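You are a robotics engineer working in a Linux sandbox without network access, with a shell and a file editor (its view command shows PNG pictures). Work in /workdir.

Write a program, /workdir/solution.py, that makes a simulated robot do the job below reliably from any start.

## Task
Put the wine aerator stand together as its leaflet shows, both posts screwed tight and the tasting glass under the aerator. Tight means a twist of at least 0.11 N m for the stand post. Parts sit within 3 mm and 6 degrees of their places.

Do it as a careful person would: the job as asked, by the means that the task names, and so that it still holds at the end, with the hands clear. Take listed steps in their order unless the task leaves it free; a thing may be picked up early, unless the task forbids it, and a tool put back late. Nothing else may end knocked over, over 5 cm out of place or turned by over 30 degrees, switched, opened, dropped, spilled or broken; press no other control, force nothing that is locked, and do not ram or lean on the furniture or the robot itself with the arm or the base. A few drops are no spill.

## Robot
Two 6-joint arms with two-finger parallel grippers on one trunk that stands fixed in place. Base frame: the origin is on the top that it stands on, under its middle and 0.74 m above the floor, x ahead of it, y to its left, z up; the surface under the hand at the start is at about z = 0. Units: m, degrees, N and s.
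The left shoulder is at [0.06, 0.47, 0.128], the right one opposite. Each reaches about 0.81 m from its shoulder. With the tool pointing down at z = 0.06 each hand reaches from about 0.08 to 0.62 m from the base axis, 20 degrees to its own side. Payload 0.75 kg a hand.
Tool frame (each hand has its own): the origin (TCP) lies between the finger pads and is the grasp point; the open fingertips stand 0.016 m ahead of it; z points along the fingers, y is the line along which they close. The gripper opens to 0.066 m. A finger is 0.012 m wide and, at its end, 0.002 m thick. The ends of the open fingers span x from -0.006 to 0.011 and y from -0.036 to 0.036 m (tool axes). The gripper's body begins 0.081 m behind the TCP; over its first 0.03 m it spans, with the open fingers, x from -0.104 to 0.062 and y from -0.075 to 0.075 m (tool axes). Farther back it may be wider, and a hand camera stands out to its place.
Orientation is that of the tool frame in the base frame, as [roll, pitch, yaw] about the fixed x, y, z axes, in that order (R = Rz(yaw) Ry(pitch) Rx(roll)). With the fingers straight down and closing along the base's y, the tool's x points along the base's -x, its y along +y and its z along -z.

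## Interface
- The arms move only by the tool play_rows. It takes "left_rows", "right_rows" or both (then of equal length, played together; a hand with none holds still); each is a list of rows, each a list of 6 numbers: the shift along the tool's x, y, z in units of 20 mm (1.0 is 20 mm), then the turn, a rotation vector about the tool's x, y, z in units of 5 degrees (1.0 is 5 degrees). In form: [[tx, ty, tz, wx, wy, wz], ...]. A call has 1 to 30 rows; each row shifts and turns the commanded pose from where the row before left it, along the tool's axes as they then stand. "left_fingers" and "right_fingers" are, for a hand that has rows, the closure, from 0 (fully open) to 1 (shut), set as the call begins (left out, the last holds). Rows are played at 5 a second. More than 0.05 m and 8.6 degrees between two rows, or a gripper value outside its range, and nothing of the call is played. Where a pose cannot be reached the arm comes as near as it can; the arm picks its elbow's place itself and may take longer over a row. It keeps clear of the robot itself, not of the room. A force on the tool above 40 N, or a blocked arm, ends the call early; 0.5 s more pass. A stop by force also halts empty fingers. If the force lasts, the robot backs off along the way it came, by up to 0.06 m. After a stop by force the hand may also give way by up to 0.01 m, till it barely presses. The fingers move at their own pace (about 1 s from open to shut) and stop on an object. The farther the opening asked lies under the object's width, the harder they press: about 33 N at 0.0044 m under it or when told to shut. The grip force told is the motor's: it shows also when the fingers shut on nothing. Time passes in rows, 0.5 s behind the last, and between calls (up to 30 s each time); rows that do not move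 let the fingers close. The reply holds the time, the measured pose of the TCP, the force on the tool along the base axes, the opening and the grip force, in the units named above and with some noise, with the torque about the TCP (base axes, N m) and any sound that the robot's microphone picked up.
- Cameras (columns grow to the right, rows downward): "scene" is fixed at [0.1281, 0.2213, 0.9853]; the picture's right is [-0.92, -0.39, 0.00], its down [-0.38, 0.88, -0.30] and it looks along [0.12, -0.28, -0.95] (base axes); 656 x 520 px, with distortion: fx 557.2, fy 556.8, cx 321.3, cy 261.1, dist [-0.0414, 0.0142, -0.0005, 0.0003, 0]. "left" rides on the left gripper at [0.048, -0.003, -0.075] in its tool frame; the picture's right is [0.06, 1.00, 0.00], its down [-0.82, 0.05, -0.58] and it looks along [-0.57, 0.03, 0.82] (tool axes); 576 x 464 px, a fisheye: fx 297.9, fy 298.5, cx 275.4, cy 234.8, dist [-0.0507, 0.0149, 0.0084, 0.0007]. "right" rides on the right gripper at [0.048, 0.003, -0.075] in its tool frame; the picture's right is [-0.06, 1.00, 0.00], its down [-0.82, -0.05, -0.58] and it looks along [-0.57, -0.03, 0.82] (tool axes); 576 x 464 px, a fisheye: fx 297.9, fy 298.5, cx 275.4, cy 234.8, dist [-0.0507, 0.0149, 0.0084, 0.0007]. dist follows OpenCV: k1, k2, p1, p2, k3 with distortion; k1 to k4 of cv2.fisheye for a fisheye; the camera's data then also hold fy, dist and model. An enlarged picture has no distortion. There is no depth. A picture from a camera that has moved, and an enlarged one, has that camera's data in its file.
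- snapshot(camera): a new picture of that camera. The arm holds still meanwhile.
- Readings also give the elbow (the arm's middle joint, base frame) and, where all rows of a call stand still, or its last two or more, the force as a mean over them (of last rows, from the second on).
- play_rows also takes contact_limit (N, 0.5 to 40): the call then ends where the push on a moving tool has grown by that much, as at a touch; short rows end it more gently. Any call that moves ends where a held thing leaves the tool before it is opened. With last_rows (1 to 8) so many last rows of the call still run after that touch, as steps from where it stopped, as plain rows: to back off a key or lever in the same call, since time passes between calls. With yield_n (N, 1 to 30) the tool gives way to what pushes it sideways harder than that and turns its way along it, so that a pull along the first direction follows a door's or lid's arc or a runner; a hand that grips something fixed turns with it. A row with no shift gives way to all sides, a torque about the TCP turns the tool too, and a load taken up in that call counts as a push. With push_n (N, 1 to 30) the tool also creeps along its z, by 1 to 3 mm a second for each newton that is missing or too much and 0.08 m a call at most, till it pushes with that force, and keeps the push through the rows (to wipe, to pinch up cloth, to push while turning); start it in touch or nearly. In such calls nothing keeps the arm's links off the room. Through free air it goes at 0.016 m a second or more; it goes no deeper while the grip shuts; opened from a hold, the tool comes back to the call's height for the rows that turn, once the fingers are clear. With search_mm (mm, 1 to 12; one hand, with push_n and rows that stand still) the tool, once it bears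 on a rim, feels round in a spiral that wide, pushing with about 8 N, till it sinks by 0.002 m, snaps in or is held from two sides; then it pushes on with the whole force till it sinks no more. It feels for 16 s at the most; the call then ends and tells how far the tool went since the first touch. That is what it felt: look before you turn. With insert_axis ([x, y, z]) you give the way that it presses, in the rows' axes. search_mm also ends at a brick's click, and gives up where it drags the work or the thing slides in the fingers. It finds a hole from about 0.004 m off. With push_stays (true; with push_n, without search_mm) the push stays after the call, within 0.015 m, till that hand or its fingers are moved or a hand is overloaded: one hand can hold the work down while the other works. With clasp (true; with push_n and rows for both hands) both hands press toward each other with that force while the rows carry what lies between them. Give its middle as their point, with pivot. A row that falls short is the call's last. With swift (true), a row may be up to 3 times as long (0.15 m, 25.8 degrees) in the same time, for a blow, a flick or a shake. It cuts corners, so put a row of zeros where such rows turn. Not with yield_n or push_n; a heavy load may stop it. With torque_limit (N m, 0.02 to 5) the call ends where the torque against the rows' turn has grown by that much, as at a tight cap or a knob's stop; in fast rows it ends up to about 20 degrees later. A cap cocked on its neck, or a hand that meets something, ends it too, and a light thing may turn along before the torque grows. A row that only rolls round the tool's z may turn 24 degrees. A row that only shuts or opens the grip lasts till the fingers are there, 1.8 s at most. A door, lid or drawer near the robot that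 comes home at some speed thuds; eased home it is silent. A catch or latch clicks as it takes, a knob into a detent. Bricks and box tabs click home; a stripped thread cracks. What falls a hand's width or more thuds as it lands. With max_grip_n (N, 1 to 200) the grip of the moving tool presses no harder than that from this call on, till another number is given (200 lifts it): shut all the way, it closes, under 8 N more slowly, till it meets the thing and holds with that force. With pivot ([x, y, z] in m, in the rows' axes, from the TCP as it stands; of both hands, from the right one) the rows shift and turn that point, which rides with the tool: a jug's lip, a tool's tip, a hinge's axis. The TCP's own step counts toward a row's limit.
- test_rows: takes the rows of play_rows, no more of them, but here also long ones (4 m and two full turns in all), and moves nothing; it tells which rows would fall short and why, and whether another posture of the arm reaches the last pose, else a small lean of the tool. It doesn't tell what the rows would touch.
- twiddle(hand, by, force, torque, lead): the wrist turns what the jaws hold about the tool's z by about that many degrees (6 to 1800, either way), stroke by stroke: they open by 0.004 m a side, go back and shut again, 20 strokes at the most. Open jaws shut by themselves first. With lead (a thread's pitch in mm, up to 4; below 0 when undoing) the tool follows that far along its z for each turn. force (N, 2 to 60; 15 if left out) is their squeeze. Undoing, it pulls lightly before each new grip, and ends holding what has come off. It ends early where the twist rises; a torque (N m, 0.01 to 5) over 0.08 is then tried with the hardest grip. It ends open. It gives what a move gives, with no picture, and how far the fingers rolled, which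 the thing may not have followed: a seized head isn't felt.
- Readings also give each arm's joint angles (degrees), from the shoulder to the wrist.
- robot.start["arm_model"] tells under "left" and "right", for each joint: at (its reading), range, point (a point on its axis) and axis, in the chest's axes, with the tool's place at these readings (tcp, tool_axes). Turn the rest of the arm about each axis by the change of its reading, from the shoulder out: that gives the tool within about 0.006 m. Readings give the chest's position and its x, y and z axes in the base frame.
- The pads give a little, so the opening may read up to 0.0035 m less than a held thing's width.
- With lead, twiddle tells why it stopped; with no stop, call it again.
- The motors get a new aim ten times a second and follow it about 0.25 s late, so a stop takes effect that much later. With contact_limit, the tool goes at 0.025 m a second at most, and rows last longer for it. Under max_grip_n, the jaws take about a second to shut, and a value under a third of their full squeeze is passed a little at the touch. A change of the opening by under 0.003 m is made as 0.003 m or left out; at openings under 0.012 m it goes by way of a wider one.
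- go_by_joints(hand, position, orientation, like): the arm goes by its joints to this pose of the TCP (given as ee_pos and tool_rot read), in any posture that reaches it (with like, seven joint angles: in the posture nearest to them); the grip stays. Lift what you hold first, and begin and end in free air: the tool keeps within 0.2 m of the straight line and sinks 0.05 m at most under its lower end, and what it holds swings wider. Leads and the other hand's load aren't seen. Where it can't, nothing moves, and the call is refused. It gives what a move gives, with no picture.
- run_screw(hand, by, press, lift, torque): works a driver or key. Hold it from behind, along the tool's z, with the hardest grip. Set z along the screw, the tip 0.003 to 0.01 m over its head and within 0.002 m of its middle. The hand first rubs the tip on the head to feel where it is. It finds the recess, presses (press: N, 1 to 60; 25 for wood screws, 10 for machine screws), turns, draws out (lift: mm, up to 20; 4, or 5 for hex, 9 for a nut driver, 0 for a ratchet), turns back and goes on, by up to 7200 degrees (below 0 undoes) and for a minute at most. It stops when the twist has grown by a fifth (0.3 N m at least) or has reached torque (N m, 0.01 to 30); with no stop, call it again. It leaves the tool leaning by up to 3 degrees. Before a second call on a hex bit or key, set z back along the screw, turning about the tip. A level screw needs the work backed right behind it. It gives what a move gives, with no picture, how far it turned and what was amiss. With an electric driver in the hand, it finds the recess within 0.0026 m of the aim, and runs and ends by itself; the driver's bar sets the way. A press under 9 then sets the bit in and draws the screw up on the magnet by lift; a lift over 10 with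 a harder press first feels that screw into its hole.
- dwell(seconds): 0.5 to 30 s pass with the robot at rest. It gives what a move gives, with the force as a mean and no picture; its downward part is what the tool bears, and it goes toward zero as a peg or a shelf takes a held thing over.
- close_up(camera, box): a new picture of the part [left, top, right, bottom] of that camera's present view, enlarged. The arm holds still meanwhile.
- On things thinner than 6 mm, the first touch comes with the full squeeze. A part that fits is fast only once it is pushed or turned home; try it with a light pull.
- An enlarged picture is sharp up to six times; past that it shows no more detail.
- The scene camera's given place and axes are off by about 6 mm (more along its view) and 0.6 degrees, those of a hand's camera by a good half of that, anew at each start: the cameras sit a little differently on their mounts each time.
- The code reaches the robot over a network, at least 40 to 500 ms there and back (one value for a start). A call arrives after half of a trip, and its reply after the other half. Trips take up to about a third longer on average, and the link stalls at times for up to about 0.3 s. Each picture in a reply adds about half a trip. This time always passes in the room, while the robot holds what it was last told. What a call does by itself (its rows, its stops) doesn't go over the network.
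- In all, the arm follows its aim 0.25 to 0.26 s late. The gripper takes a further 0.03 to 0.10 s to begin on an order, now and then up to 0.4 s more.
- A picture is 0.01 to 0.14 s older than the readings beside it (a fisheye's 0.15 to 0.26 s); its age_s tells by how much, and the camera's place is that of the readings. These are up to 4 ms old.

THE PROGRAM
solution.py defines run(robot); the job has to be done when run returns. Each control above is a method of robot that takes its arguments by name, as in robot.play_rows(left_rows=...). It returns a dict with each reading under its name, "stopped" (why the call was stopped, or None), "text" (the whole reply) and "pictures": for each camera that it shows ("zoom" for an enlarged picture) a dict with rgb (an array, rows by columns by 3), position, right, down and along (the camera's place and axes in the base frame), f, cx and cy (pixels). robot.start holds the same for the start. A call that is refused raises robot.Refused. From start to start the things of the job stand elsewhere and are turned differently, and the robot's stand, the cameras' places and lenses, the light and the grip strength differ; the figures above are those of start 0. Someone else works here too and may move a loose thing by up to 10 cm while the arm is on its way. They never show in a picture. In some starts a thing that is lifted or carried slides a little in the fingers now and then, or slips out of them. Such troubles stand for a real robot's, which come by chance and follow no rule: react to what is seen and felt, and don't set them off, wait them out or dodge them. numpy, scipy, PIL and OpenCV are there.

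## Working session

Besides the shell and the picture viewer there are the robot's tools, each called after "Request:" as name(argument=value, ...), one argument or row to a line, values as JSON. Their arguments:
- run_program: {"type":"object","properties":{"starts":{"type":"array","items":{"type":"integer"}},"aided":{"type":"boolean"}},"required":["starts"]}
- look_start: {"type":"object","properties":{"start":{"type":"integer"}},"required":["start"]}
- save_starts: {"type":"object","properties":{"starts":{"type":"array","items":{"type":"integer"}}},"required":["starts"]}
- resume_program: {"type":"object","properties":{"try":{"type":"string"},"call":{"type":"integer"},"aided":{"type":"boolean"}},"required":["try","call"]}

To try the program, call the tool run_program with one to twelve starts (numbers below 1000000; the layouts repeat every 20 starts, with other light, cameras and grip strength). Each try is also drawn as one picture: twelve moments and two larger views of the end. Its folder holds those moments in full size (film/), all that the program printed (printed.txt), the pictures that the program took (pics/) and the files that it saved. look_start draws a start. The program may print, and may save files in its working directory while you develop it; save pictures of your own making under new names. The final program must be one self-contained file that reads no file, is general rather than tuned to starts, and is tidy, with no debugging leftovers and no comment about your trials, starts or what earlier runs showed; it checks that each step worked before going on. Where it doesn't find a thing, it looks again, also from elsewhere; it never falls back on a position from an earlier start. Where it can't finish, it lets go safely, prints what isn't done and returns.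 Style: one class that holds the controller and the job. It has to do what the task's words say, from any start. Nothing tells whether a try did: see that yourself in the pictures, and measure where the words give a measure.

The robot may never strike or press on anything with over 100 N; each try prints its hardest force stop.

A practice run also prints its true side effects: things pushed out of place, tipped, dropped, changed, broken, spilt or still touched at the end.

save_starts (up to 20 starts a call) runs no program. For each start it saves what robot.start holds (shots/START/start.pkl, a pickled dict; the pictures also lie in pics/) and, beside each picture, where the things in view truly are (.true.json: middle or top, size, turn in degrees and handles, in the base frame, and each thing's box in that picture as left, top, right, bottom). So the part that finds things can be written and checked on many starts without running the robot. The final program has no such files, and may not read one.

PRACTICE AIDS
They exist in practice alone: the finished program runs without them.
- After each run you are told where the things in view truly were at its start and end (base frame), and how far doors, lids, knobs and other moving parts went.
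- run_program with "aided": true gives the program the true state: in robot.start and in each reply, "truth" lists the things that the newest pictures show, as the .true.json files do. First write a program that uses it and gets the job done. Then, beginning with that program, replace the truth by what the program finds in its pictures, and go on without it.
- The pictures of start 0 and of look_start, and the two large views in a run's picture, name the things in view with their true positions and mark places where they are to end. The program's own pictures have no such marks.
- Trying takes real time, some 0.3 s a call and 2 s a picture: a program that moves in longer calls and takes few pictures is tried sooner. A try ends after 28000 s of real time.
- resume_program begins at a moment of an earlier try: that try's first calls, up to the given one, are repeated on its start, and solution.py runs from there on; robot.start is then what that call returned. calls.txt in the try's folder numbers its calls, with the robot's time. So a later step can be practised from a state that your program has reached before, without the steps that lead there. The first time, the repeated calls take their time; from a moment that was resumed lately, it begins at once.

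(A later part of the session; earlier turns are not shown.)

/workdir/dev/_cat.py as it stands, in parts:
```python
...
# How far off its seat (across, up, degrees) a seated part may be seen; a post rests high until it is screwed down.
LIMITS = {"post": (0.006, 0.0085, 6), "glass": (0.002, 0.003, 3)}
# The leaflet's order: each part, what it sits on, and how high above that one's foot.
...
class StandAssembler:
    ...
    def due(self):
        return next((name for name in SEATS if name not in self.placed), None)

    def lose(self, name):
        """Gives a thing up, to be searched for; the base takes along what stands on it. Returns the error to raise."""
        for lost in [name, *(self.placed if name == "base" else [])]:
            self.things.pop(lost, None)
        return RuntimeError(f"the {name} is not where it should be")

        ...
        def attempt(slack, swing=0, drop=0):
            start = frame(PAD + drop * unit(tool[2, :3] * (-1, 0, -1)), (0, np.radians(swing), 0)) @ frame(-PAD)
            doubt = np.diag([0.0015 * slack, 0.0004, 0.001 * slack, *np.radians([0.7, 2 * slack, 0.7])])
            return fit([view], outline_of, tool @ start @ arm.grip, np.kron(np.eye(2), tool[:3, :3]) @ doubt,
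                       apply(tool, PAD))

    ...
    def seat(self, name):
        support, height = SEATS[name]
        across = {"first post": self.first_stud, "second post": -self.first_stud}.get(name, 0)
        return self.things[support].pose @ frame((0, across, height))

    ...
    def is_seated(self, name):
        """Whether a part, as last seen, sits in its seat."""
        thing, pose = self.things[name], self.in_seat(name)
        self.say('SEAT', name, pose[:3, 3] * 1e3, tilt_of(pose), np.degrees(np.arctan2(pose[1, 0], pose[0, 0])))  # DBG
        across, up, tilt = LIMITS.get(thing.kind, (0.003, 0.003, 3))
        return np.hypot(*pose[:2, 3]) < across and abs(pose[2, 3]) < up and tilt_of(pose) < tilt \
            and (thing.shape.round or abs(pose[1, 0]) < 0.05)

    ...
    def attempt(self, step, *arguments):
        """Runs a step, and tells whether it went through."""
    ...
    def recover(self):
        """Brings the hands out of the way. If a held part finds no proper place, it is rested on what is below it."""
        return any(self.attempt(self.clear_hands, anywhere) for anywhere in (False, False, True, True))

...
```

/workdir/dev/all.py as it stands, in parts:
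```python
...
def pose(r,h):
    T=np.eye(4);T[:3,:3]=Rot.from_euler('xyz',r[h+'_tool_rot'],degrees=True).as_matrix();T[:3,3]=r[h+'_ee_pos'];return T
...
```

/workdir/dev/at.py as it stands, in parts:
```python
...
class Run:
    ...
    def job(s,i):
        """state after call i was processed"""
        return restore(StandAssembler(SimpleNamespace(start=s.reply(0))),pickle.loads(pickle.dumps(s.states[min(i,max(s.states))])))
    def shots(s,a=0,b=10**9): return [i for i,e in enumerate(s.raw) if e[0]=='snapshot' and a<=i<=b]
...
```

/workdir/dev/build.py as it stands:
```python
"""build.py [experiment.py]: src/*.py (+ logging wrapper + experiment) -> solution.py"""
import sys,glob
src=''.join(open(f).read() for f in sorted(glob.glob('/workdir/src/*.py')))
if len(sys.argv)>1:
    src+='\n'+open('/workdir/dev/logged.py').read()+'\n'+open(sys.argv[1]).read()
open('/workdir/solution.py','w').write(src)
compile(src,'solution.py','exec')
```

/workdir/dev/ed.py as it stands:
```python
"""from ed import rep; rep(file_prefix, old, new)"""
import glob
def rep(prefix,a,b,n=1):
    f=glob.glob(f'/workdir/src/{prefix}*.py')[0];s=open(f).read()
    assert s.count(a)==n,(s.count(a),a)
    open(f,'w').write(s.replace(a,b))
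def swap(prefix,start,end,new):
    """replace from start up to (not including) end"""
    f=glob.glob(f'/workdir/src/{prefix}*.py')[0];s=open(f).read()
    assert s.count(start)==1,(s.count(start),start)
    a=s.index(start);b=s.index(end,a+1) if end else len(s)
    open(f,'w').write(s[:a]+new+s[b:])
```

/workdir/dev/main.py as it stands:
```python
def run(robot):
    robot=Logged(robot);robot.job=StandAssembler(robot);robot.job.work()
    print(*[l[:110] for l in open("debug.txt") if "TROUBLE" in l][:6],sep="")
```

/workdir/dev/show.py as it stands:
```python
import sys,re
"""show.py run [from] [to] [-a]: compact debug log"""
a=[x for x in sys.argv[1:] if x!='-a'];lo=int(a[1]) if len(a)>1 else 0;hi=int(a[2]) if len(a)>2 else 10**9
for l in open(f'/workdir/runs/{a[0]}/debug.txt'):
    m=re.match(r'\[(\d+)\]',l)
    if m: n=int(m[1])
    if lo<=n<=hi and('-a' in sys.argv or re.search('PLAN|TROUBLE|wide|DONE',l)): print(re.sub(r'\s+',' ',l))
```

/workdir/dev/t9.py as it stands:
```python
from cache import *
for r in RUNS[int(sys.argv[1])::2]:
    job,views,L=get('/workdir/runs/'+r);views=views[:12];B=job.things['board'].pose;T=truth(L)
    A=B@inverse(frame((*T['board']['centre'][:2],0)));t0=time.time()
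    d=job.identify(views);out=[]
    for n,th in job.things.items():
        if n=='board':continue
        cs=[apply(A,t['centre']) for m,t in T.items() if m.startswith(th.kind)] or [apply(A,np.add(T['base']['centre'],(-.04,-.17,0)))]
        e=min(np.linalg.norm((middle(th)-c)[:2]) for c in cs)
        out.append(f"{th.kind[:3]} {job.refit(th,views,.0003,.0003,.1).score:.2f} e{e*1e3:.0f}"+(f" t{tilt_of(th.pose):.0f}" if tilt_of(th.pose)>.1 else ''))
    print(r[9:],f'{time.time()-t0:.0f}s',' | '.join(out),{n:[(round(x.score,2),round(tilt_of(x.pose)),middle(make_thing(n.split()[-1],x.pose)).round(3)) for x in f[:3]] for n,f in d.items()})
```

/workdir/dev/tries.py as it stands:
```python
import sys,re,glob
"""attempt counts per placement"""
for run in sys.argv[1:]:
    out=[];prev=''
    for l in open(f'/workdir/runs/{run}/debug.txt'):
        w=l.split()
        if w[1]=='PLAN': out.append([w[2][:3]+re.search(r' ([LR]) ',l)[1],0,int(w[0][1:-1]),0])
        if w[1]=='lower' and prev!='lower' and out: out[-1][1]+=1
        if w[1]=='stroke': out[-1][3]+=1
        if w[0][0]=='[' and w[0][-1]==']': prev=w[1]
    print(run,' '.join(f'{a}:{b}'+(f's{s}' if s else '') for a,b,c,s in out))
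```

View /workdir/v/a.png

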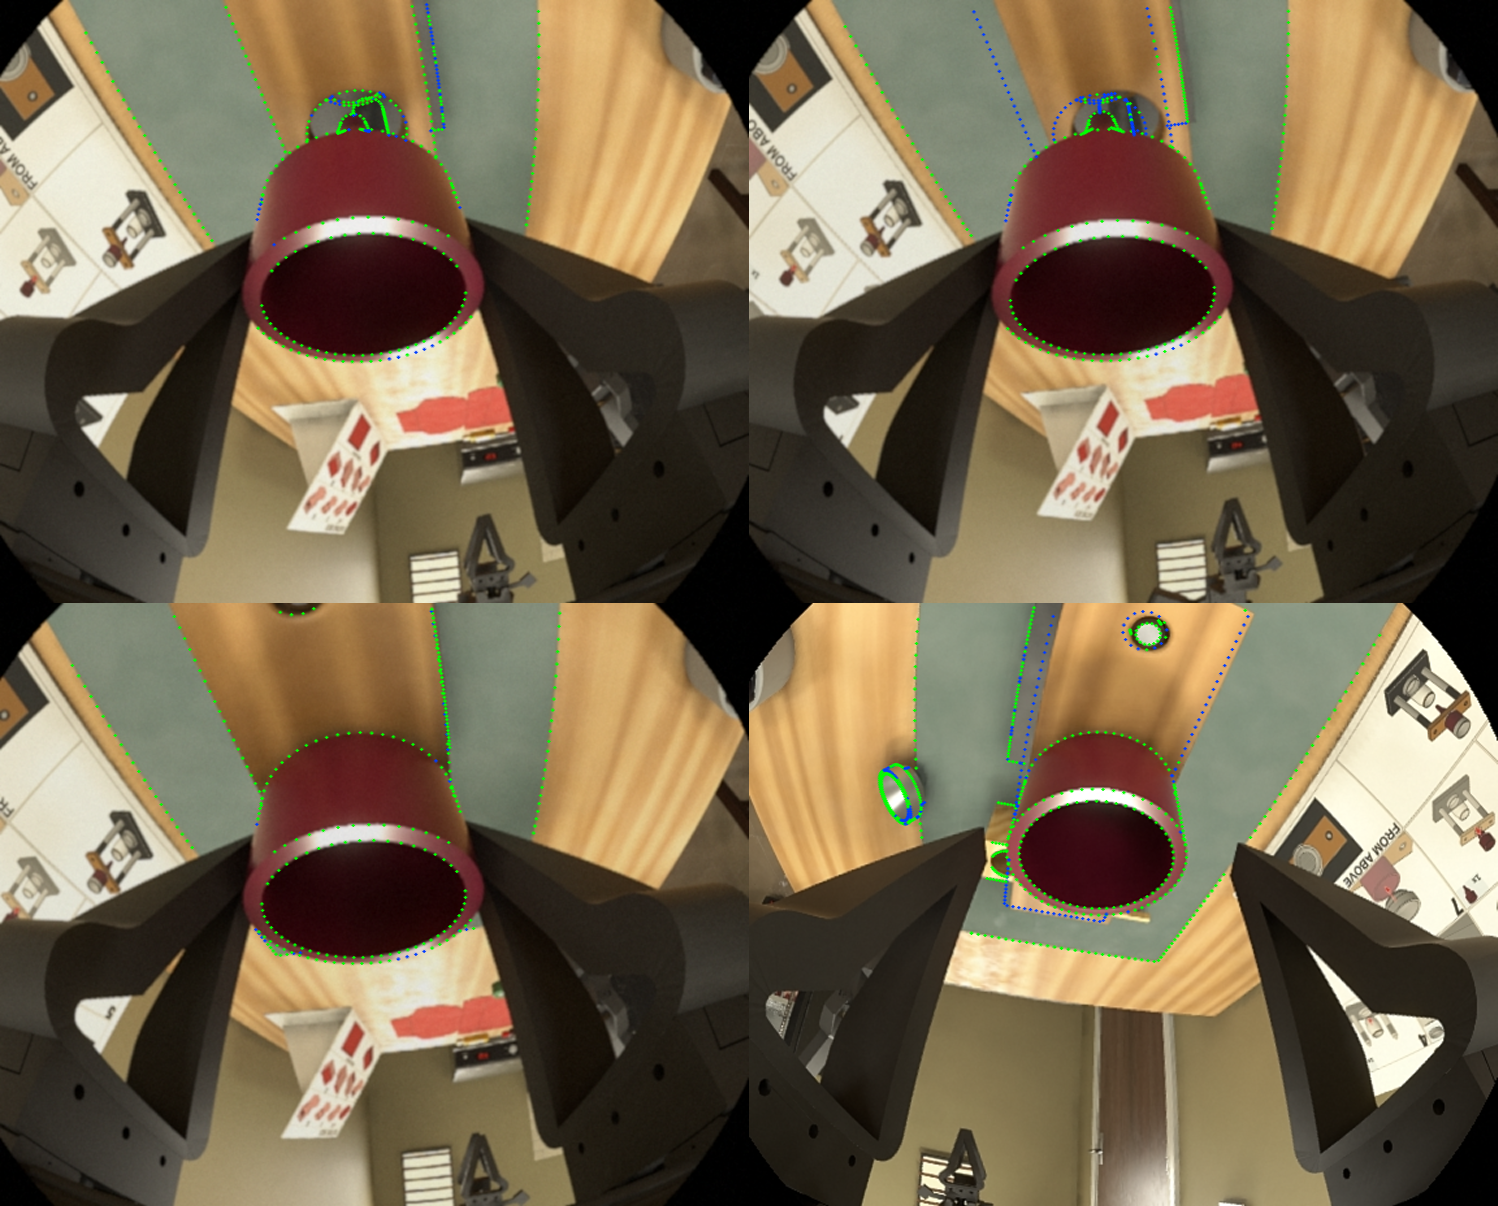

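```bash
cd /workdir/dev && python3 - <<'E'
import glob,re,numpy as np
np.set_printoptions(precision=1,suppress=True,linewidth=200)
D={}
for f in glob.glob('../runs/021_start*/debug.txt'):
    prev=None
    for l in open(f):
        m=re.match(r'\[\d+\] SEAT (\w+) \[(.*)\] (\S+) (\S+)',l)
        if m:
            p=np.array(m[2].split(),float)
            if np.hypot(*p[:2])<8 and l.split(']',1)[1]!=prev: D.setdefault(m[1],[]).append((np.hypot(*p[:2]),p[2],float(m[3])))
            prev=l.split(']',1)[1]
for k,v in D.items():
    v=np.array(v);print(k,'lat',np.sort(v[:,0])[[0,len(v)//2,-3,-2,-1]],'z',np.sort(v[:,1])[[0,len(v)//2,-3,-2,-1]],'tilt',np.sort(v[:,2])[[0,len(v)//2,-3,-2,-1]])
E
cat cache.py | head -20; sed -i 's/job,views,L=get(\(.*\));views=views\[:12\]/job,views,L=get(\1);job.holders=[];views=views[:12]/' t9.py; ls /tmp/*.pk* /workdir/dev/*.pkl 2>/dev/null | head
```

```text
dish lat [0.2 0.5 0.8 0.9 1. ] z [-1.  -0.8 -0.5 -0.5  2.5] tilt [0.1 0.2 0.4 0.4 1.5]
glass lat [0.2 0.8 1.1 1.7 3.3] z [-1.1 -0.5  0.3  0.9  1.2] tilt [0.1 0.4 0.7 0.7 1.4]
bridge lat [0.1 0.6 0.8 0.9 0.9] z [-0.5 -0.1  0.3  0.4  0.8] tilt [0.1 0.4 0.5 0.5 0.6]
aerator lat [0.5 2.1 4.2 5.7 7.2] z [0.1 0.6 0.9 1.  1.1] tilt [0.1 0.5 0.9 1.  1. ]
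strainer lat [0.2 0.7 0.9 1.5 2.7] z [0.4 0.6 0.8 0.9 0.9] tilt [0.2 0.3 0.5 0.5 0.6]
from lib import *
import glob,os
os.makedirs('/workdir/cache',exist_ok=True)
def get(path):
    return replay(path)
RUNS=['012_start0','014_start1','014_start2','015_start3','012_start6','014_start8','012_start9','014_start11','014_start15','012_start16','014_start17']
def truth(L):
    out={}
    for e in L[::-1]:
        for t in e[2].get('truth',[]):
            k=t['name'].split()[-1]
            if k=='post': k='post %d'%round(t['centre'][1]*1000)
            out[k]=t
    return out
/workdir/dev/dims.pkl
/workdir/dev/loc.pkl
```

```bash
cd /workdir/dev && python3 - <<'E'
from ed import *
rep('00','''LIMITS = {"post": (0.006, 0.0085, 6), "glass": (0.002, 0.003, 3)}''','''LIMITS = {"post": (0.006, 0.0085, 6), "dish": (0.003, 0.0015, 2.5), "glass": (0.002, 0.003, 3)}''')
rep('60','(0.003, 0.003, 3))\n        return np.hypot(*pose[:2, 3]) < across and abs(pose[2, 3]) < up and','(0.005, 0.003, 3))\n        return np.hypot(*pose[:2, 3]) < across and -0.005 < pose[2, 3] < up and')
E
grep -n "SEAT dish.* 2\.[45]\d*\|SEAT glass.*[ -]3\.[0-4]" ../runs/021_start*/debug.txt | cut -c1-150 | head; export OMP_NUM_THREADS=1; (python3 t9.py 0 > /tmp/m0.txt &  python3 t9.py 1 > /tmp/m1.txt; wait); cat /tmp/m0.txt /tmp/m1.txt | cut -c1-250
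```

```text
../runs/021_start1/debug.txt:175:[409] SEAT glass [ 3.28 -0.5   1.2 ] 0.2 0.0489
../runs/021_start1/debug.txt:176:[409] SEAT glass [ 3.28 -0.5   1.2 ] 0.2 0.0489
../runs/021_start9/debug.txt:171:[410] SEAT dish [0.14 0.99 2.55] 1.5 -140.11
0 12s aer 0.51 e1 t69 | bri 0.67 e1 | pos 0.51 e1 | pos 0.56 e1 | str 0.53 e1 | dis 0.55 e1 | gla 0.37 e1 | bas 0.49 e1 | blo 0.62 e1 {}
2 8s aer 0.49 e0 | bri 0.68 e0 | bas 0.42 e0 | blo 0.71 e0 | pos 0.57 e1 | pos 0.58 e1 | str 0.58 e0 | dis 0.53 e0 | gla 0.38 e0 {}
6 12s aer 0.52 e0 | bri 0.62 e1 | bas 0.45 e0 | pos 0.52 e1 | pos 0.57 e0 | dis 0.48 e1 | gla 0.33 e0 | blo 0.63 e1 | str 0.55 e1 {}
9 20s aer 0.59 e1 | bri 0.64 e0 | bas 0.41 e0 | blo 0.50 e0 | pos 0.56 e0 | pos 0.56 e0 | str 0.59 e0 | gla 0.33 e1 | dis 0.39 e0 t20 {}
15 11s aer 0.55 e1 | bri 0.66 e1 | blo 0.63 e1 | pos 0.52 e1 | pos 0.58 e0 | dis 0.54 e0 | gla 0.35 e1 | bas 0.50 e0 | str 0.57 e1 {}
17 7s aer 0.53 e0 t69 | bri 0.73 e0 | bas 0.55 e1 | blo 0.70 e0 | pos 0.62 e1 | pos 0.63 e1 | str 0.66 e0 | dis 0.56 e0 | gla 0.41 e0 {}
1 13s aer 0.62 e0 | bri 0.68 e0 | bas 0.58 e0 | blo 0.65 e0 | pos 0.65 e0 | pos 0.66 e0 | str 0.61 e0 | dis 0.53 e0 | gla 0.34 e2 t75 {}
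3 9s aer 0.58 e1 | bri 0.63 e1 | blo 0.55 e1 | pos 0.55 e0 | pos 0.57 e0 | str 0.52 e1 | dis 0.58 e0 | gla 0.37 e1 | bas 0.52 e1 {}
8 21s aer 0.61 e1 | bri 0.66 e1 | bas 0.52 e0 | blo 0.66 e1 | pos 0.57 e1 | pos 0.57 e1 | str 0.55 e1 | gla 0.36 e1 | dis 0.45 e1 t22 {}
11 21s aer 0.56 e0 | bri 0.67 e0 | bas 0.48 e0 | pos 0.58 e0 | pos 0.63 e0 | dis 0.57 e0 | gla 0.37 e1 | blo 0.62 e0 | str 0.42 e0 t37 {}
16 12s aer 0.55 e0 | bri 0.67 e0 | bas 0.43 e0 | blo 0.66 e0 | pos 0.59 e0 | pos 0.59 e0 | str 0.61 e0 | dis 0.56 e0 | gla 0.34 e1 t79 {}grep: warning: stray \ before d
```

```bash
cd /workdir
python3 dev/build.py dev/main.py
```

```text
(no output)
```

Request:
run_program(
  starts=[5,9,2,4,6,7,10,13,14,15,17,18],
  aided=true,
)

```text
start 5: the program ran to its end; ended at 1041 s after 567 calls; force stops 0; side effects: none; picture: runs/022_start5/film.png
truly, at the start (base frame, m): steel drip dish middle [0.186, 0.228, 0.018], turned 7.0 degrees; stemless tasting glass middle [0.279, 0.176, 0.046], turned -130.0 degrees; oak bridge middle [0.429, -0.23, 0.026], turned -90.0 degrees; wine aerator middle [0.193, 0.115, 0.053], turned -173.0 degrees; sediment strainer middle [0.245, -0.25, 0.023], turned 16.0 degrees; stand post middle [0.414, 0.17, 0.084], turned -90.0 degrees; stand post middle [0.414, 0.255, 0.084], turned -90.0 degrees; slate stand base middle [0.324, 0.0, 0.024], turned -90.0 degrees; aerator stand work board middle [0.344, 0.0, 0.031], turned -90.0 degrees; aerator stand leaflet middle [0.632, -0.012, 0.133], turned -89.0 degrees
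truly, at the end (base frame, m): steel drip dish middle [0.322, -0.001, 0.029], turned 10.0 degrees; stemless tasting glass middle [0.323, -0.001, 0.061], turned -146.0 degrees; oak bridge middle [0.321, -0.001, 0.167], turned -90.0 degrees; wine aerator middle [0.321, -0.002, 0.166], turned -178.0 degrees; sediment strainer middle [0.321, -0.002, 0.207], turned -6.0 degrees; stand post middle [0.321, -0.062, 0.1], turned -116.0 degrees; stand post middle [0.322, 0.062, 0.1], turned -112.0 degrees; sealed tea tin middle [0.154, 0.645, 0.011], turned -90.0 degrees; chocolate carton middle [0.034, 0.645, 0.01], turned -90.0 degrees
The stand is put together.

start 9: the program ran to its end; ended at 1027 s after 629 calls; force stops 0; side effects: none; picture: runs/022_start9/film.png
truly, at the start (base frame, m): steel drip dish middle [0.125, -0.046, 0.017], turned -47.0 degrees; stemless tasting glass middle [0.135, 0.233, 0.046], turned -79.0 degrees; oak bridge middle [0.379, -0.23, 0.026], turned -90.0 degrees; wine aerator middle [0.234, -0.17, 0.055], turned -90.0 degrees; sediment strainer middle [0.198, -0.266, 0.023], turned -29.0 degrees; stand post middle [0.364, 0.17, 0.084], turned -90.0 degrees; stand post middle [0.364, 0.255, 0.084], turned -90.0 degrees; slate stand base middle [0.274, 0.0, 0.024], turned -90.0 degrees; aerator stand work board middle [0.294, 0.0, 0.031], turned -90.0 degrees; aerator stand leaflet middle [0.583, -0.029, 0.133], turned -92.0 degrees
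truly, at the end (base frame, m): steel drip dish middle [0.273, 0.001, 0.029], turned -85.0 degrees; stemless tasting glass middle [0.274, -0.001, 0.061], turned -128.0 degrees; oak bridge middle [0.273, -0.001, 0.167], turned -90.0 degrees; wine aerator middle [0.272, -0.001, 0.166], turned -92.0 degrees; sediment strainer middle [0.271, -0.001, 0.207], turned -44.0 degrees; stand post middle [0.273, 0.062, 0.1], turned -113.0 degrees; stand post middle [0.273, -0.062, 0.1], turned -146.0 degrees; sealed tea tin middle [0.104, 0.645, 0.011], turned -90.0 degrees; chocolate carton middle [-0.016, 0.645, 0.01], turned -90.0 degrees
The stand is put together.
[369] TROUBLE the dish cannot be set down the way it is held

start 2: the program ran to its end; ended at 1005 s after 631 calls; force stops 0; side effects: none; picture: runs/022_start2/film.png
truly, at the start (base frame, m): steel drip dish middle [0.131, 0.077, 0.018], turned -25.0 degrees; stemless tasting glass middle [0.136, 0.23, 0.046], turned 103.0 degrees; oak bridge middle [0.379, -0.23, 0.026], turned -90.0 degrees; wine aerator middle [0.167, -0.272, 0.053], turned -145.0 degrees; sediment strainer middle [0.169, -0.021, 0.023], turned -168.0 degrees; stand post middle [0.364, 0.17, 0.084], turned -90.0 degrees; stand post middle [0.364, 0.255, 0.084], turned -90.0 degrees; slate stand base middle [0.274, 0.0, 0.024], turned -90.0 degrees; aerator stand work board middle [0.294, 0.0, 0.031], turned -90.0 degrees; aerator stand leaflet middle [0.577, -0.001, 0.133], turned -89.0 degrees
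truly, at the end (base frame, m): steel drip dish middle [0.275, 0.006, 0.029], turned -56.0 degrees; stemless tasting glass middle [0.275, 0.004, 0.061], turned 121.0 degrees; oak bridge middle [0.276, 0.005, 0.167], turned -88.0 degrees; wine aerator middle [0.276, 0.005, 0.166], turned -112.0 degrees; sediment strainer middle [0.276, 0.005, 0.207], turned -170.0 degrees; stand post middle [0.273, 0.067, 0.1], turned -39.0 degrees; stand post middle [0.279, -0.057, 0.1], turned -121.0 degrees
The stand is put together.

start 4: the program ran to its end; ended at 948 s after 583 calls; force stops 0; side effects: none; picture: runs/022_start4/film.png
truly, at the start (base frame, m): steel drip dish middle [0.186, 0.18, 0.018], turned 21.0 degrees; stemless tasting glass middle [0.234, 0.085, 0.046], turned -170.0 degrees; oak bridge middle [0.429, -0.28, 0.026], turned -90.0 degrees; wine aerator middle [0.216, -0.113, 0.053], turned 51.0 degrees; sediment strainer middle [0.244, -0.33, 0.023], turned -56.0 degrees; stand post middle [0.414, 0.12, 0.084], turned -90.0 degrees; stand post middle [0.414, 0.205, 0.084], turned -90.0 degrees; slate stand base middle [0.324, -0.05, 0.024], turned -90.0 degrees; aerator stand work board middle [0.344, -0.05, 0.031], turned -90.0 degrees; aerator stand leaflet middle [0.63, -0.033, 0.133], turned -88.0 degrees
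truly, at the end (base frame, m): steel drip dish middle [0.325, -0.05, 0.029], turned 24.0 degrees; stemless tasting glass middle [0.327, -0.051, 0.061], turned -13.0 degrees; oak bridge middle [0.325, -0.05, 0.167], turned -87.0 degrees; wine aerator middle [0.325, -0.051, 0.166], turned 74.0 degrees; sediment strainer middle [0.324, -0.051, 0.207], turned -38.0 degrees; stand post middle [0.322, 0.011, 0.1], turned -107.0 degrees; stand post middle [0.328, -0.112, 0.1], turned -146.0 degrees; sealed tea tin middle [0.154, 0.595, 0.011], turned -90.0 degrees
The stand is put together.

start 6: the program ran to its end; ended at 919 s after 540 calls; force stops 0; side effects: none; picture: runs/022_start6/film.png
truly, at the start (base frame, m): steel drip dish middle [0.216, -0.126, 0.018], turned 126.0 degrees; stemless tasting glass middle [0.22, 0.02, 0.046], turned 84.0 degrees; oak bridge middle [0.429, -0.28, 0.026], turned -90.0 degrees; wine aerator middle [0.196, -0.34, 0.053], turned 131.0 degrees; sediment strainer middle [0.234, -0.251, 0.023], turned 2.0 degrees; stand post middle [0.414, 0.12, 0.084], turned -90.0 degrees; stand post middle [0.414, 0.205, 0.084], turned -90.0 degrees; tasting box leaflet middle [0.552, 0.81, 0.133], turned -90.0 degrees; sealed tea tin middle [0.154, 0.595, 0.011], turned -90.0 degrees; slate stand base middle [0.324, -0.05, 0.024], turned -90.0 degrees; aerator stand work board middle [0.344, -0.05, 0.031], turned -90.0 degrees
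truly, at the end (base frame, m): steel drip dish middle [0.324, -0.049, 0.029], turned 122.0 degrees; stemless tasting glass middle [0.323, -0.05, 0.061], turned 86.0 degrees; oak bridge middle [0.323, -0.05, 0.167], turned -89.0 degrees; wine aerator middle [0.323, -0.049, 0.166], turned 167.0 degrees; sediment strainer middle [0.325, -0.049, 0.207], turned 8.0 degrees; stand post middle [0.322, 0.013, 0.1], turned -104.0 degrees; stand post middle [0.324, -0.111, 0.1], turned -143.0 degrees; sealed tea tin middle [0.154, 0.595, 0.011], turned -90.0 degrees
Not done: glass (seen out of place at the last look).

start 7: the program ran to its end; ended at 900 s after 549 calls; force stops 0; side effects: none; picture: runs/022_start7/film.png
truly, at the start (base frame, m): steel drip dish middle [0.274, 0.17, 0.018], turned -90.0 degrees; stemless tasting glass middle [0.267, 0.276, 0.046], turned -79.0 degrees; oak bridge middle [0.429, -0.23, 0.026], turned -90.0 degrees; wine aerator middle [0.207, -0.256, 0.053], turned -157.0 degrees; sediment strainer middle [0.24, -0.356, 0.023], turned -116.0 degrees; stand post middle [0.414, 0.17, 0.084], turned -90.0 degrees; stand post middle [0.414, 0.255, 0.084], turned -90.0 degrees; slate stand base middle [0.324, 0.0, 0.024], turned -90.0 degrees; aerator stand work board middle [0.344, 0.0, 0.031], turned -90.0 degrees; aerator stand leaflet middle [0.629, 0.0, 0.133], turned -90.0 degrees
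truly, at the end (base frame, m): steel drip dish middle [0.325, 0.0, 0.029], turned -175.0 degrees; stemless tasting glass middle [0.324, 0.001, 0.061], turned -158.0 degrees; oak bridge middle [0.324, 0.0, 0.167], turned -90.0 degrees; wine aerator middle [0.324, 0.001, 0.166], turned -131.0 degrees; sediment strainer middle [0.324, -0.001, 0.207], turned -65.0 degrees; stand post middle [0.324, 0.062, 0.1], turned -110.0 degrees; stand post middle [0.324, -0.062, 0.1], turned -138.0 degrees; sealed tea tin middle [0.154, 0.645, 0.011], turned -90.0 degrees; chocolate carton middle [0.034, 0.645, 0.01], turned -90.0 degrees
The stand is put together.

start 10: the program ran to its end; ended at 922 s after 526 calls; force stops 0; side effects: none; picture: runs/022_start10/film.png
truly, at the start (base frame, m): steel drip dish middle [0.229, 0.123, 0.018], turned 157.0 degrees; stemless tasting glass middle [0.192, -0.034, 0.046], turned 33.0 degrees; oak bridge middle [0.429, -0.28, 0.026], turned -90.0 degrees; wine aerator middle [0.183, -0.294, 0.053], turned 180.0 degrees; sediment strainer middle [0.279, -0.377, 0.023], turned -21.0 degrees; stand post middle [0.414, 0.12, 0.084], turned -90.0 degrees; stand post middle [0.414, 0.205, 0.084], turned -90.0 degrees; slate stand base middle [0.324, -0.05, 0.024], turned -90.0 degrees; aerator stand work board middle [0.344, -0.05, 0.031], turned -90.0 degrees; aerator stand leaflet middle [0.636, -0.08, 0.133], turned -90.0 degrees
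truly, at the end (base frame, m): steel drip dish middle [0.317, -0.045, 0.029], turned -69.0 degrees; stemless tasting glass middle [0.318, -0.045, 0.061], turned 26.0 degrees; oak bridge middle [0.316, -0.045, 0.167], turned -88.0 degrees; wine aerator middle [0.316, -0.046, 0.166], turned -147.0 degrees; sediment strainer middle [0.316, -0.046, 0.207], turned 16.0 degrees; stand post middle [0.315, 0.017, 0.1], turned -102.0 degrees; stand post middle [0.319, -0.107, 0.1], turned -100.0 degrees; sealed tea tin middle [0.154, 0.595, 0.011], turned -90.0 degrees; chocolate carton middle [0.034, 0.595, 0.01], turned -90.0 degrees
The stand is put together.

start 13: the program ran to its end; ended at 1232 s after 758 calls; force stops 0; side effects: none; picture: runs/022_start13/film.png
truly, at the start (base frame, m): steel drip dish middle [0.185, 0.13, 0.018], turned -34.0 degrees; stemless tasting glass middle [0.279, 0.153, 0.046], turned 103.0 degrees; oak bridge middle [0.429, -0.23, 0.026], turned -90.0 degrees; wine aerator middle [0.207, -0.034, 0.053], turned -169.0 degrees; sediment strainer middle [0.265, -0.336, 0.023], turned 93.0 degrees; stand post middle [0.414, 0.17, 0.084], turned -90.0 degrees; stand post middle [0.414, 0.255, 0.084], turned -90.0 degrees; slate stand base middle [0.324, 0.0, 0.024], turned -90.0 degrees; aerator stand work board middle [0.344, 0.0, 0.031], turned -90.0 degrees; aerator stand leaflet middle [0.628, -0.007, 0.133], turned -91.0 degrees
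truly, at the end (base frame, m): steel drip dish middle [0.318, -0.009, 0.029], turned -56.0 degrees; stemless tasting glass middle [0.317, -0.008, 0.061], turned 89.0 degrees; oak bridge middle [0.318, -0.009, 0.167], turned -84.0 degrees; wine aerator middle [0.318, -0.008, 0.166], turned -146.0 degrees; sediment strainer middle [0.319, -0.008, 0.207], turned 84.0 degrees; stand post middle [0.312, 0.053, 0.1], turned -105.0 degrees; stand post middle [0.324, -0.07, 0.1], turned -117.0 degrees; sealed tea tin middle [0.154, 0.645, 0.011], turned -90.0 degrees; chocolate carton middle [0.034, 0.645, 0.01], turned -90.0 degrees
The stand is put together.
[482] TROUBLE the right arm was stopped: stopped in row 9 (right hand): the held thing left the tool; the comm[620] TROUBLE the right arm was stopped: stopped in row 8 (right hand): the held thing left the tool; the comm[666] TROUBLE the strainer is not where it should be

start 14: the program ran to its end; ended at 867 s after 570 calls; force stops 0; side effects: none; picture: runs/022_start14/film.png
truly, at the start (base frame, m): steel drip dish middle [0.199, 0.046, 0.018], turned -63.0 degrees; stemless tasting glass middle [0.212, 0.164, 0.046], turned -46.0 degrees; oak bridge middle [0.429, -0.23, 0.026], turned -90.0 degrees; wine aerator middle [0.194, -0.286, 0.053], turned -113.0 degrees; sediment strainer middle [0.212, -0.07, 0.023], turned -123.0 degrees; stand post middle [0.414, 0.17, 0.084], turned -90.0 degrees; stand post middle [0.414, 0.255, 0.084], turned -90.0 degrees; slate stand base middle [0.324, 0.0, 0.024], turned -90.0 degrees; aerator stand work board middle [0.344, 0.0, 0.031], turned -90.0 degrees; aerator stand leaflet middle [0.631, -0.002, 0.133], turned -90.0 degrees
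truly, at the end (base frame, m): steel drip dish middle [0.321, 0.002, 0.029], turned -48.0 degrees; stemless tasting glass middle [0.321, 0.003, 0.061], turned -46.0 degrees; oak bridge middle [0.322, 0.002, 0.167], turned -91.0 degrees; wine aerator middle [0.322, 0.003, 0.166], turned -86.0 degrees; sediment strainer middle [0.322, 0.003, 0.207], turned -116.0 degrees; stand post middle [0.323, 0.064, 0.1], turned -135.0 degrees; stand post middle [0.32, -0.06, 0.1], turned -135.0 degrees; chocolate carton middle [0.034, 0.645, 0.01], turned -90.0 degrees
The stand is put together.

start 15: the program ran to its end; ended at 1002 s after 687 calls; force stops 0; side effects: none; picture: runs/022_start15/film.png
truly, at the start (base frame, m): steel drip dish middle [0.214, 0.009, 0.018], turned 103.0 degrees; stemless tasting glass middle [0.209, 0.341, 0.046], turned -168.0 degrees; oak bridge middle [0.429, -0.18, 0.026], turned -90.0 degrees; wine aerator middle [0.247, -0.212, 0.053], turned 0.0 degrees; sediment strainer middle [0.28, -0.286, 0.023], turned 97.0 degrees; stand post middle [0.414, 0.22, 0.084], turned -90.0 degrees; stand post middle [0.414, 0.305, 0.084], turned -90.0 degrees; slate stand base middle [0.324, 0.05, 0.024], turned -90.0 degrees; aerator stand work board middle [0.344, 0.05, 0.031], turned -90.0 degrees; aerator stand leaflet middle [0.631, -0.014, 0.133], turned -90.0 degrees
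truly, at the end (base frame, m): steel drip dish middle [0.316, 0.035, 0.029], turned 129.0 degrees; stemless tasting glass middle [0.317, 0.034, 0.061], turned 114.0 degrees; oak bridge middle [0.316, 0.034, 0.167], turned -88.0 degrees; wine aerator middle [0.316, 0.035, 0.166], turned 1.0 degrees; sediment strainer middle [0.316, 0.035, 0.207], turned 78.0 degrees; stand post middle [0.318, -0.028, 0.1], turned -103.0 degrees; stand post middle [0.314, 0.096, 0.1], turned -118.0 degrees; sealed tea tin middle [0.154, 0.695, 0.011], turned -90.0 degrees; chocolate carton middle [0.034, 0.695, 0.01], turned -90.0 degrees
The stand is put together.
[428] TROUBLE the glass is not where it should be

start 17: the program ran to its end; ended at 842 s after 560 calls; force stops 0; side effects: none; picture: runs/022_start17/film.png
truly, at the start (base frame, m): steel drip dish middle [0.181, -0.062, 0.018], turned -15.0 degrees; stemless tasting glass middle [0.235, 0.278, 0.046], turned -101.0 degrees; oak bridge middle [0.429, -0.23, 0.026], turned -90.0 degrees; wine aerator middle [0.209, -0.148, 0.03], turned -88.0 degrees; sediment strainer middle [0.261, -0.273, 0.023], turned 111.0 degrees; stand post middle [0.414, 0.17, 0.084], turned -90.0 degrees; stand post middle [0.414, 0.255, 0.084], turned -90.0 degrees; slate stand base middle [0.324, 0.0, 0.024], turned -90.0 degrees; aerator stand work board middle [0.344, 0.0, 0.031], turned -90.0 degrees; aerator stand leaflet middle [0.635, -0.019, 0.133], turned -90.0 degrees
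truly, at the end (base frame, m): steel drip dish middle [0.32, -0.003, 0.029], turned 9.0 degrees; stemless tasting glass middle [0.321, -0.005, 0.061], turned -112.0 degrees; oak bridge middle [0.321, -0.003, 0.167], turned -91.0 degrees; wine aerator middle [0.321, -0.003, 0.166], turned -176.0 degrees; sediment strainer middle [0.321, -0.003, 0.207], turned 155.0 degrees; stand post middle [0.322, 0.058, 0.1], turned -106.0 degrees; stand post middle [0.319, -0.066, 0.1], turned -146.0 degrees
The stand is put together.

start 18: the program ran to its end; ended at 1055 s after 603 calls; force stops 0; side effects: none; picture: runs/022_start18/film.png
truly, at the start (base frame, m): steel drip dish middle [0.186, 0.249, 0.018], turned -17.0 degrees; stemless tasting glass middle [0.285, 0.166, 0.046], turned -167.0 degrees; oak bridge middle [0.429, -0.23, 0.026], turned -90.0 degrees; wine aerator middle [0.203, -0.142, 0.053], turned 59.0 degrees; sediment strainer middle [0.222, -0.249, 0.023], turned -95.0 degrees; stand post middle [0.414, 0.17, 0.084], turned -90.0 degrees; stand post middle [0.414, 0.255, 0.084], turned -90.0 degrees; slate stand base middle [0.324, 0.0, 0.024], turned -90.0 degrees; aerator stand work board middle [0.344, 0.0, 0.031], turned -90.0 degrees; aerator stand leaflet middle [0.631, 0.062, 0.133], turned -89.0 degrees
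truly, at the end (base frame, m): steel drip dish middle [0.322, -0.002, 0.029], turned -19.0 degrees; stemless tasting glass middle [0.322, -0.003, 0.061], turned 111.0 degrees; oak bridge middle [0.321, -0.002, 0.167], turned -92.0 degrees; wine aerator middle [0.321, -0.002, 0.166], turned 68.0 degrees; sediment strainer middle [0.321, -0.002, 0.207], turned -56.0 degrees; stand post middle [0.323, 0.059, 0.1], turned -127.0 degrees; stand post middle [0.32, -0.065, 0.1], turned -125.0 degrees; sealed tea tin middle [0.154, 0.645, 0.011], turned -90.0 degrees; chocolate carton middle [0.034, 0.645, 0.01], turned -90.0 degrees
The stand is put together.
```

```bash
cd /workdir/dev && python3 tries.py 022_start{5,9,2,4,6,7,10,13,14,15,17,18} && python3 events.py 022_start{5,9,2,4,6,7,10,13,14,15,17,18} && cat > screws.py <<'E'
from at import *
import re
for run in sys.argv[1:]:
    R=Run(run);L=[l for l in open(f'/workdir/runs/{run}/debug.txt')];txt=re.sub(r'\n ',' ',''.join(L))
    for m in re.finditer(r'\[(\d+)\] stroke (\S+) \[(.*?)\]',txt):
        n=int(m[1]);i=R.shots(n)[0];T=R.raw[i][2].get('truth',[]);job=R.job(i);p=job.things[job.due() if 'post' in job.due() and R.job(n).due()==job.due() else R.job(n).due()].pose[:3,3]
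        b=[t for t in T if 'base' in t['name']];q=[t for t in T if 'post' in t['name']]
        tw=np.array(m[3].split(),float)
        if not b or not q: print(run[4:],n,tw);continue
        q=min(q,key=lambda t:np.linalg.norm(np.array(t['centre'][:2])-p[:2]));k=[k for k in q if 'turn' in k or 'yaw' in k][0]
        if tw.max()>.08 or '-a' in sys.argv: print(run[4:],n,m[2],'rel',(q[k]-b[0][k]+180)%360-180,'base',b[0][k],'z',q['centre'][2],len(tw),(tw[-9:]*100).astype(int))
print(q)
E
python3 screws.py 022_start{5,9,2,4,6,7,10,13,14,15,17,18}
```

```text
022_start5 firL:2s4 secL:1s4 disL:1 glaL:1 briR:1 aerR:1 strR:1
022_start9 firL:1s4 secL:1s4 disR:1 disR:1 glaL:1 briR:1 aerR:1 strR:1
022_start2 firL:1s4 secL:1s6 disR:1 glaL:2 glaL:1 briR:1 aerR:1 strR:1
022_start4 firL:1s4 secL:1s4 disR:1 disR:1 glaL:2 briR:1 aerR:1 strR:1
022_start6 firL:1s4 secL:1s4 disR:1 glaR:1 briR:1 aerR:1 strR:1
022_start7 firL:1s4 secL:1s4 disL:1 glaL:1 briR:1 aerR:1 strR:1
022_start10 firL:1s4 secL:1s4 disL:1 glaR:1 briR:1 aerR:1 strR:1
022_start13 firL:1s4 secL:1s4 disL:7 glaL:1 briR:0 briR:1 aerR:1 strR:0 strL:0 strR:1
022_start14 firL:2s4 secL:2s4 disL:1 glaL:1 briR:1 aerR:1 strL:1
022_start15 firL:2s4 secL:1s4 disL:4 glaL:0 glaL:1 briR:3 aerR:1 strR:1
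022_start17 firL:1s4 secL:1s4 disL:1 glaL:1 briR:1 aerR:1 strR:1
022_start18 firL:1s4 secL:2s4 disL:1 glaL:1 glaR:1 briR:3 aerR:1 strR:1
022_start5
022_start9
022_start2
022_start4
022_start6
022_start7
022_start10
022_start13
   [481] STOP [('right', 'bridge')] row 9 (right hand): the held thing left the tool; z=0.072
   [619] STOP [('right', 'strainer')] row 8 (right hand): the held thing left the tool; z=0.078
022_start14
022_start15
   [421-427] MOVED glass [51. -3.  0.]
022_start17
022_start18
start5 187 0.086 rel -26.0 base -91.0 z 0.1 9 [ 2  2  2 -1  7  4 20 19 30]
start5 330 0.0861 rel -22.0 base -90.0 z 0.1 8 [ 1  0  1 -3  2  3 20 30]
start9 219 0.0982 rel -56.0 base -90.0 z 0.1 9 [ 7  5  5  3  3  3  6 27 16]
start9 346 0.0703 rel -23.0 base -90.0 z 0.1 9 [ 4  2  2  2  4  3 20 18 18]
start2 168 0.0783 rel -34.0 base -90.0 z 0.1 9 [ 7  5  6  3  3  6 20 21 17]
start2 320 0.11 rel 48.0 base -87.0 z 0.1 11 [ 0  5  5 10 10 15 17  8 11]
start2 332 0.11 rel 49.0 base -88.0 z 0.1 3 [14 17 22]
start4 169 0.11 rel -60.0 base -88.0 z 0.1 9 [ 4  1  1  3  2  2 17 16 27]
start4 301 0.0837 rel -20.0 base -87.0 z 0.1 9 [ 3  0  1  2  4  2 28 13 33]
start6 158 0.096 rel -53.0 base -90.0 z 0.1 9 [ 2  0 -2  2 -1  5 15 19 28]
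start6 302 0.096 rel -15.0 base -89.0 z 0.1 9 [ 0  3  2  5  0  1 23 16 28]
start7 177 0.0762 rel -48.0 base -90.0 z 0.1 9 [-2  1  8  0  2  3 10 31 26]
start7 305 0.0561 rel -20.0 base -90.0 z 0.1 8 [ 4  4  7  5  4  4 26 28]
start10 163 0.11 rel -12.0 base -91.0 z 0.1 9 [ 2  1 -2 -1  2  0 15 26 25]
start10 298 0.0883 rel -14.0 base -88.0 z 0.1 9 [ 1  5  3  3  5  5 19 23 25]
start13 103 0.0687 rel 38.0 base -90.0 z 0.102 10 [3 9 6 7 4 6 2 6 7]
start13 122 0.0687 rel 107.0 base -90.0 z 0.101 10 [6 5 2 1 5 4 9 5 5]
start13 140 0.0687 rel 177.0 base -90.0 z 0.1 10 [3 3 1 2 3 2 4 6 9]
start13 158 0.0687 rel -33.0 base -90.0 z 0.1 9 [ 5  5  6  5  4  5 21 18 27]
start13 284 0.09 rel -21.0 base -89.0 z 0.1 9 [ 0  3  4  3 -1  3 22 22 14]
start14 192 0.0898 rel -45.0 base -91.0 z 0.1 10 [ 4  1  4  5  2 11 15 16 24]
start14 341 0.052 rel -44.0 base -91.0 z 0.1 9 [ 4  7  8  3  4  3  9 27 20]
start15 179 0.0717 rel -15.0 base -92.0 z 0.1 8 [ 3  2  5  4  1  1 20 36]
start15 315 0.11 rel -30.0 base -93.0 z 0.1 8 [-4  3  0  5  1  1 20 27]
start17 169 0.0761 rel -55.0 base -92.0 z 0.1 9 [ 2  4  1  3  4  3  9 24 22]
start17 310 0.0719 rel -15.0 base -91.0 z 0.1 9 [ 5  4  4  3  4  3 21 19 28]
start18 169 0.0661 rel -34.0 base -91.0 z 0.1 8 [ 2  5  5  5  7  6 22 24]
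start18 306 0.0782 rel -35.0 base -92.0 z 0.1 9 [ 1  6  1  4  6 -1  8 30 28]
{'name': 'stand post', 'centre': [0.323, 0.059, 0.1], 'size': [0.022, 0.022, 0.147], 'yaw': -127.0, 'tilt': 0, 'foot_top_z': [0.026, 0.173]}
```

```bash
cd /workdir/dev && python3 - <<'E'
from at import *
for run,a,b in (('022_start2',170,345),('022_start5',45,190),('022_start9',45,350)):
    R=Run(run);out=[]
    for i in R.shots(a,b):
        job=R.job(i-1);T=R.raw[i][2]['truth'];n=job.due()
        if 'post' not in n: continue
        p=job.seat(n)[:3,3];q=[t for t in T if 'post' in t['name'] and np.linalg.norm(np.array(t['centre'][:2])-p[:2])<.02]
        if q: out.append(f"{i}:{q[0]['yaw']:.0f}/{q[0]['foot_top_z'][1]*1e3:.0f}/{q[0]['tilt']}")
    print(run,*out)
E
python3 show.py 022_start2 205 345 -a | grep "stroke\|track post\|SEAT" | cut -c1-120
```

```text
022_start2 172:-124/173/0 191:-109/205/1 194:-110/199/0 210:-111/177/0 215:-111/177/0 219:-111/177/0 228:-111/177/0 247:-42/177/0 268:27/176/0 286:96/175/0 305:165/174/0 325:-39/173/0 335:-39/173/0
022_start5 58:-117/201/1 61:-117/192/1 81:-116/186/2 84:-116/192/1 95:-116/177/0 100:-116/177/0 106:-116/177/0 115:-116/177/0 136:-47/176/0 156:22/175/0 174:92/174/0
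022_start9 105:-125/204/2 108:-125/191/1 122:-125/177/1 127:-126/177/0 133:-126/177/0 142:-126/177/0 165:-55/176/0 188:17/175/0 206:87/174/0 223:-146/173/0 241:-104/208/0 244:-104/197/0 255:-104/177/0 260:-104/177/0 264:-104/177/0 273:-104/177/0 292:-35/176/0 312:35/175/0 333:105/174/0 350:-113/173/0
[211] SEAT second post [ 0.66 -0.23 5.29] 0.12 -20.12 
[216] track post 0.55 225 [-0.38 -0.33 0.19 -0.31 -0.12 0. ] 
[216] SEAT second post [ 0.56 -0.53 5.49] 0.44 -20.24 
[220] track post 0.57 226 [ 0.12 0.43 -1.42 0.31 0.08 20.11] 
[229] track post 0.62 220 [-0.2 -0.2 0.95 0.05 0.16 0.23] 
[242] stroke 0.11 [ 0.01 -0. 0.01 0.02 -0.02 -0.02 0.01 -0.01 -0.02 0.02] 
[248] track post 0.62 221 [-0.34 0.13 -0.13 -0.02 -0.03 -0.19] 
[263] stroke 0.11 [ 0.02 0.05 0.01 -0. 0.02 -0. -0. 0.01 -0. -0. ] 
[269] track post 0.62 221 [ 0.74 -0.53 -0.55 -0.02 -0. -0.19] 
[281] stroke 0.11 [ 0.02 0.04 0.02 0.04 -0. 0.04 0.02 0.03 0.01 0.03] 
[287] track post 0.61 221 [-0.58 0.97 -1.19 0.04 -0.02 0.47] 
[300] stroke 0.11 [-0. -0. 0.03 0.02 0.03 0.05 0.01 0.05 0.02 0.04] 
[306] track post 0.63 221 [-0.15 0.33 -1.23 0.04 -0.05 -0.13] 
[320] stroke 0.11 [ 0.01 0.02 -0. 0.05 0.05 0.1 0.1 0.15 0.17 0.08 0.11] 
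[326] track post 0.61 221 [-0.87 4.68 -0.64 0.02 0.06 2.33] 
[332] stroke 0.11 [0.14 0.17 0.22] 
[336] track post 0.58 220 [ 0.08 0.06 0.2 0.11 -0.06 0.27] 
[338] SEAT second post [ 0.22 -0.14 1.47] 0.15 -0.0001 
[338] SEAT dish [-141.63 78.42 -11.55] 0.0 -2.77 
```

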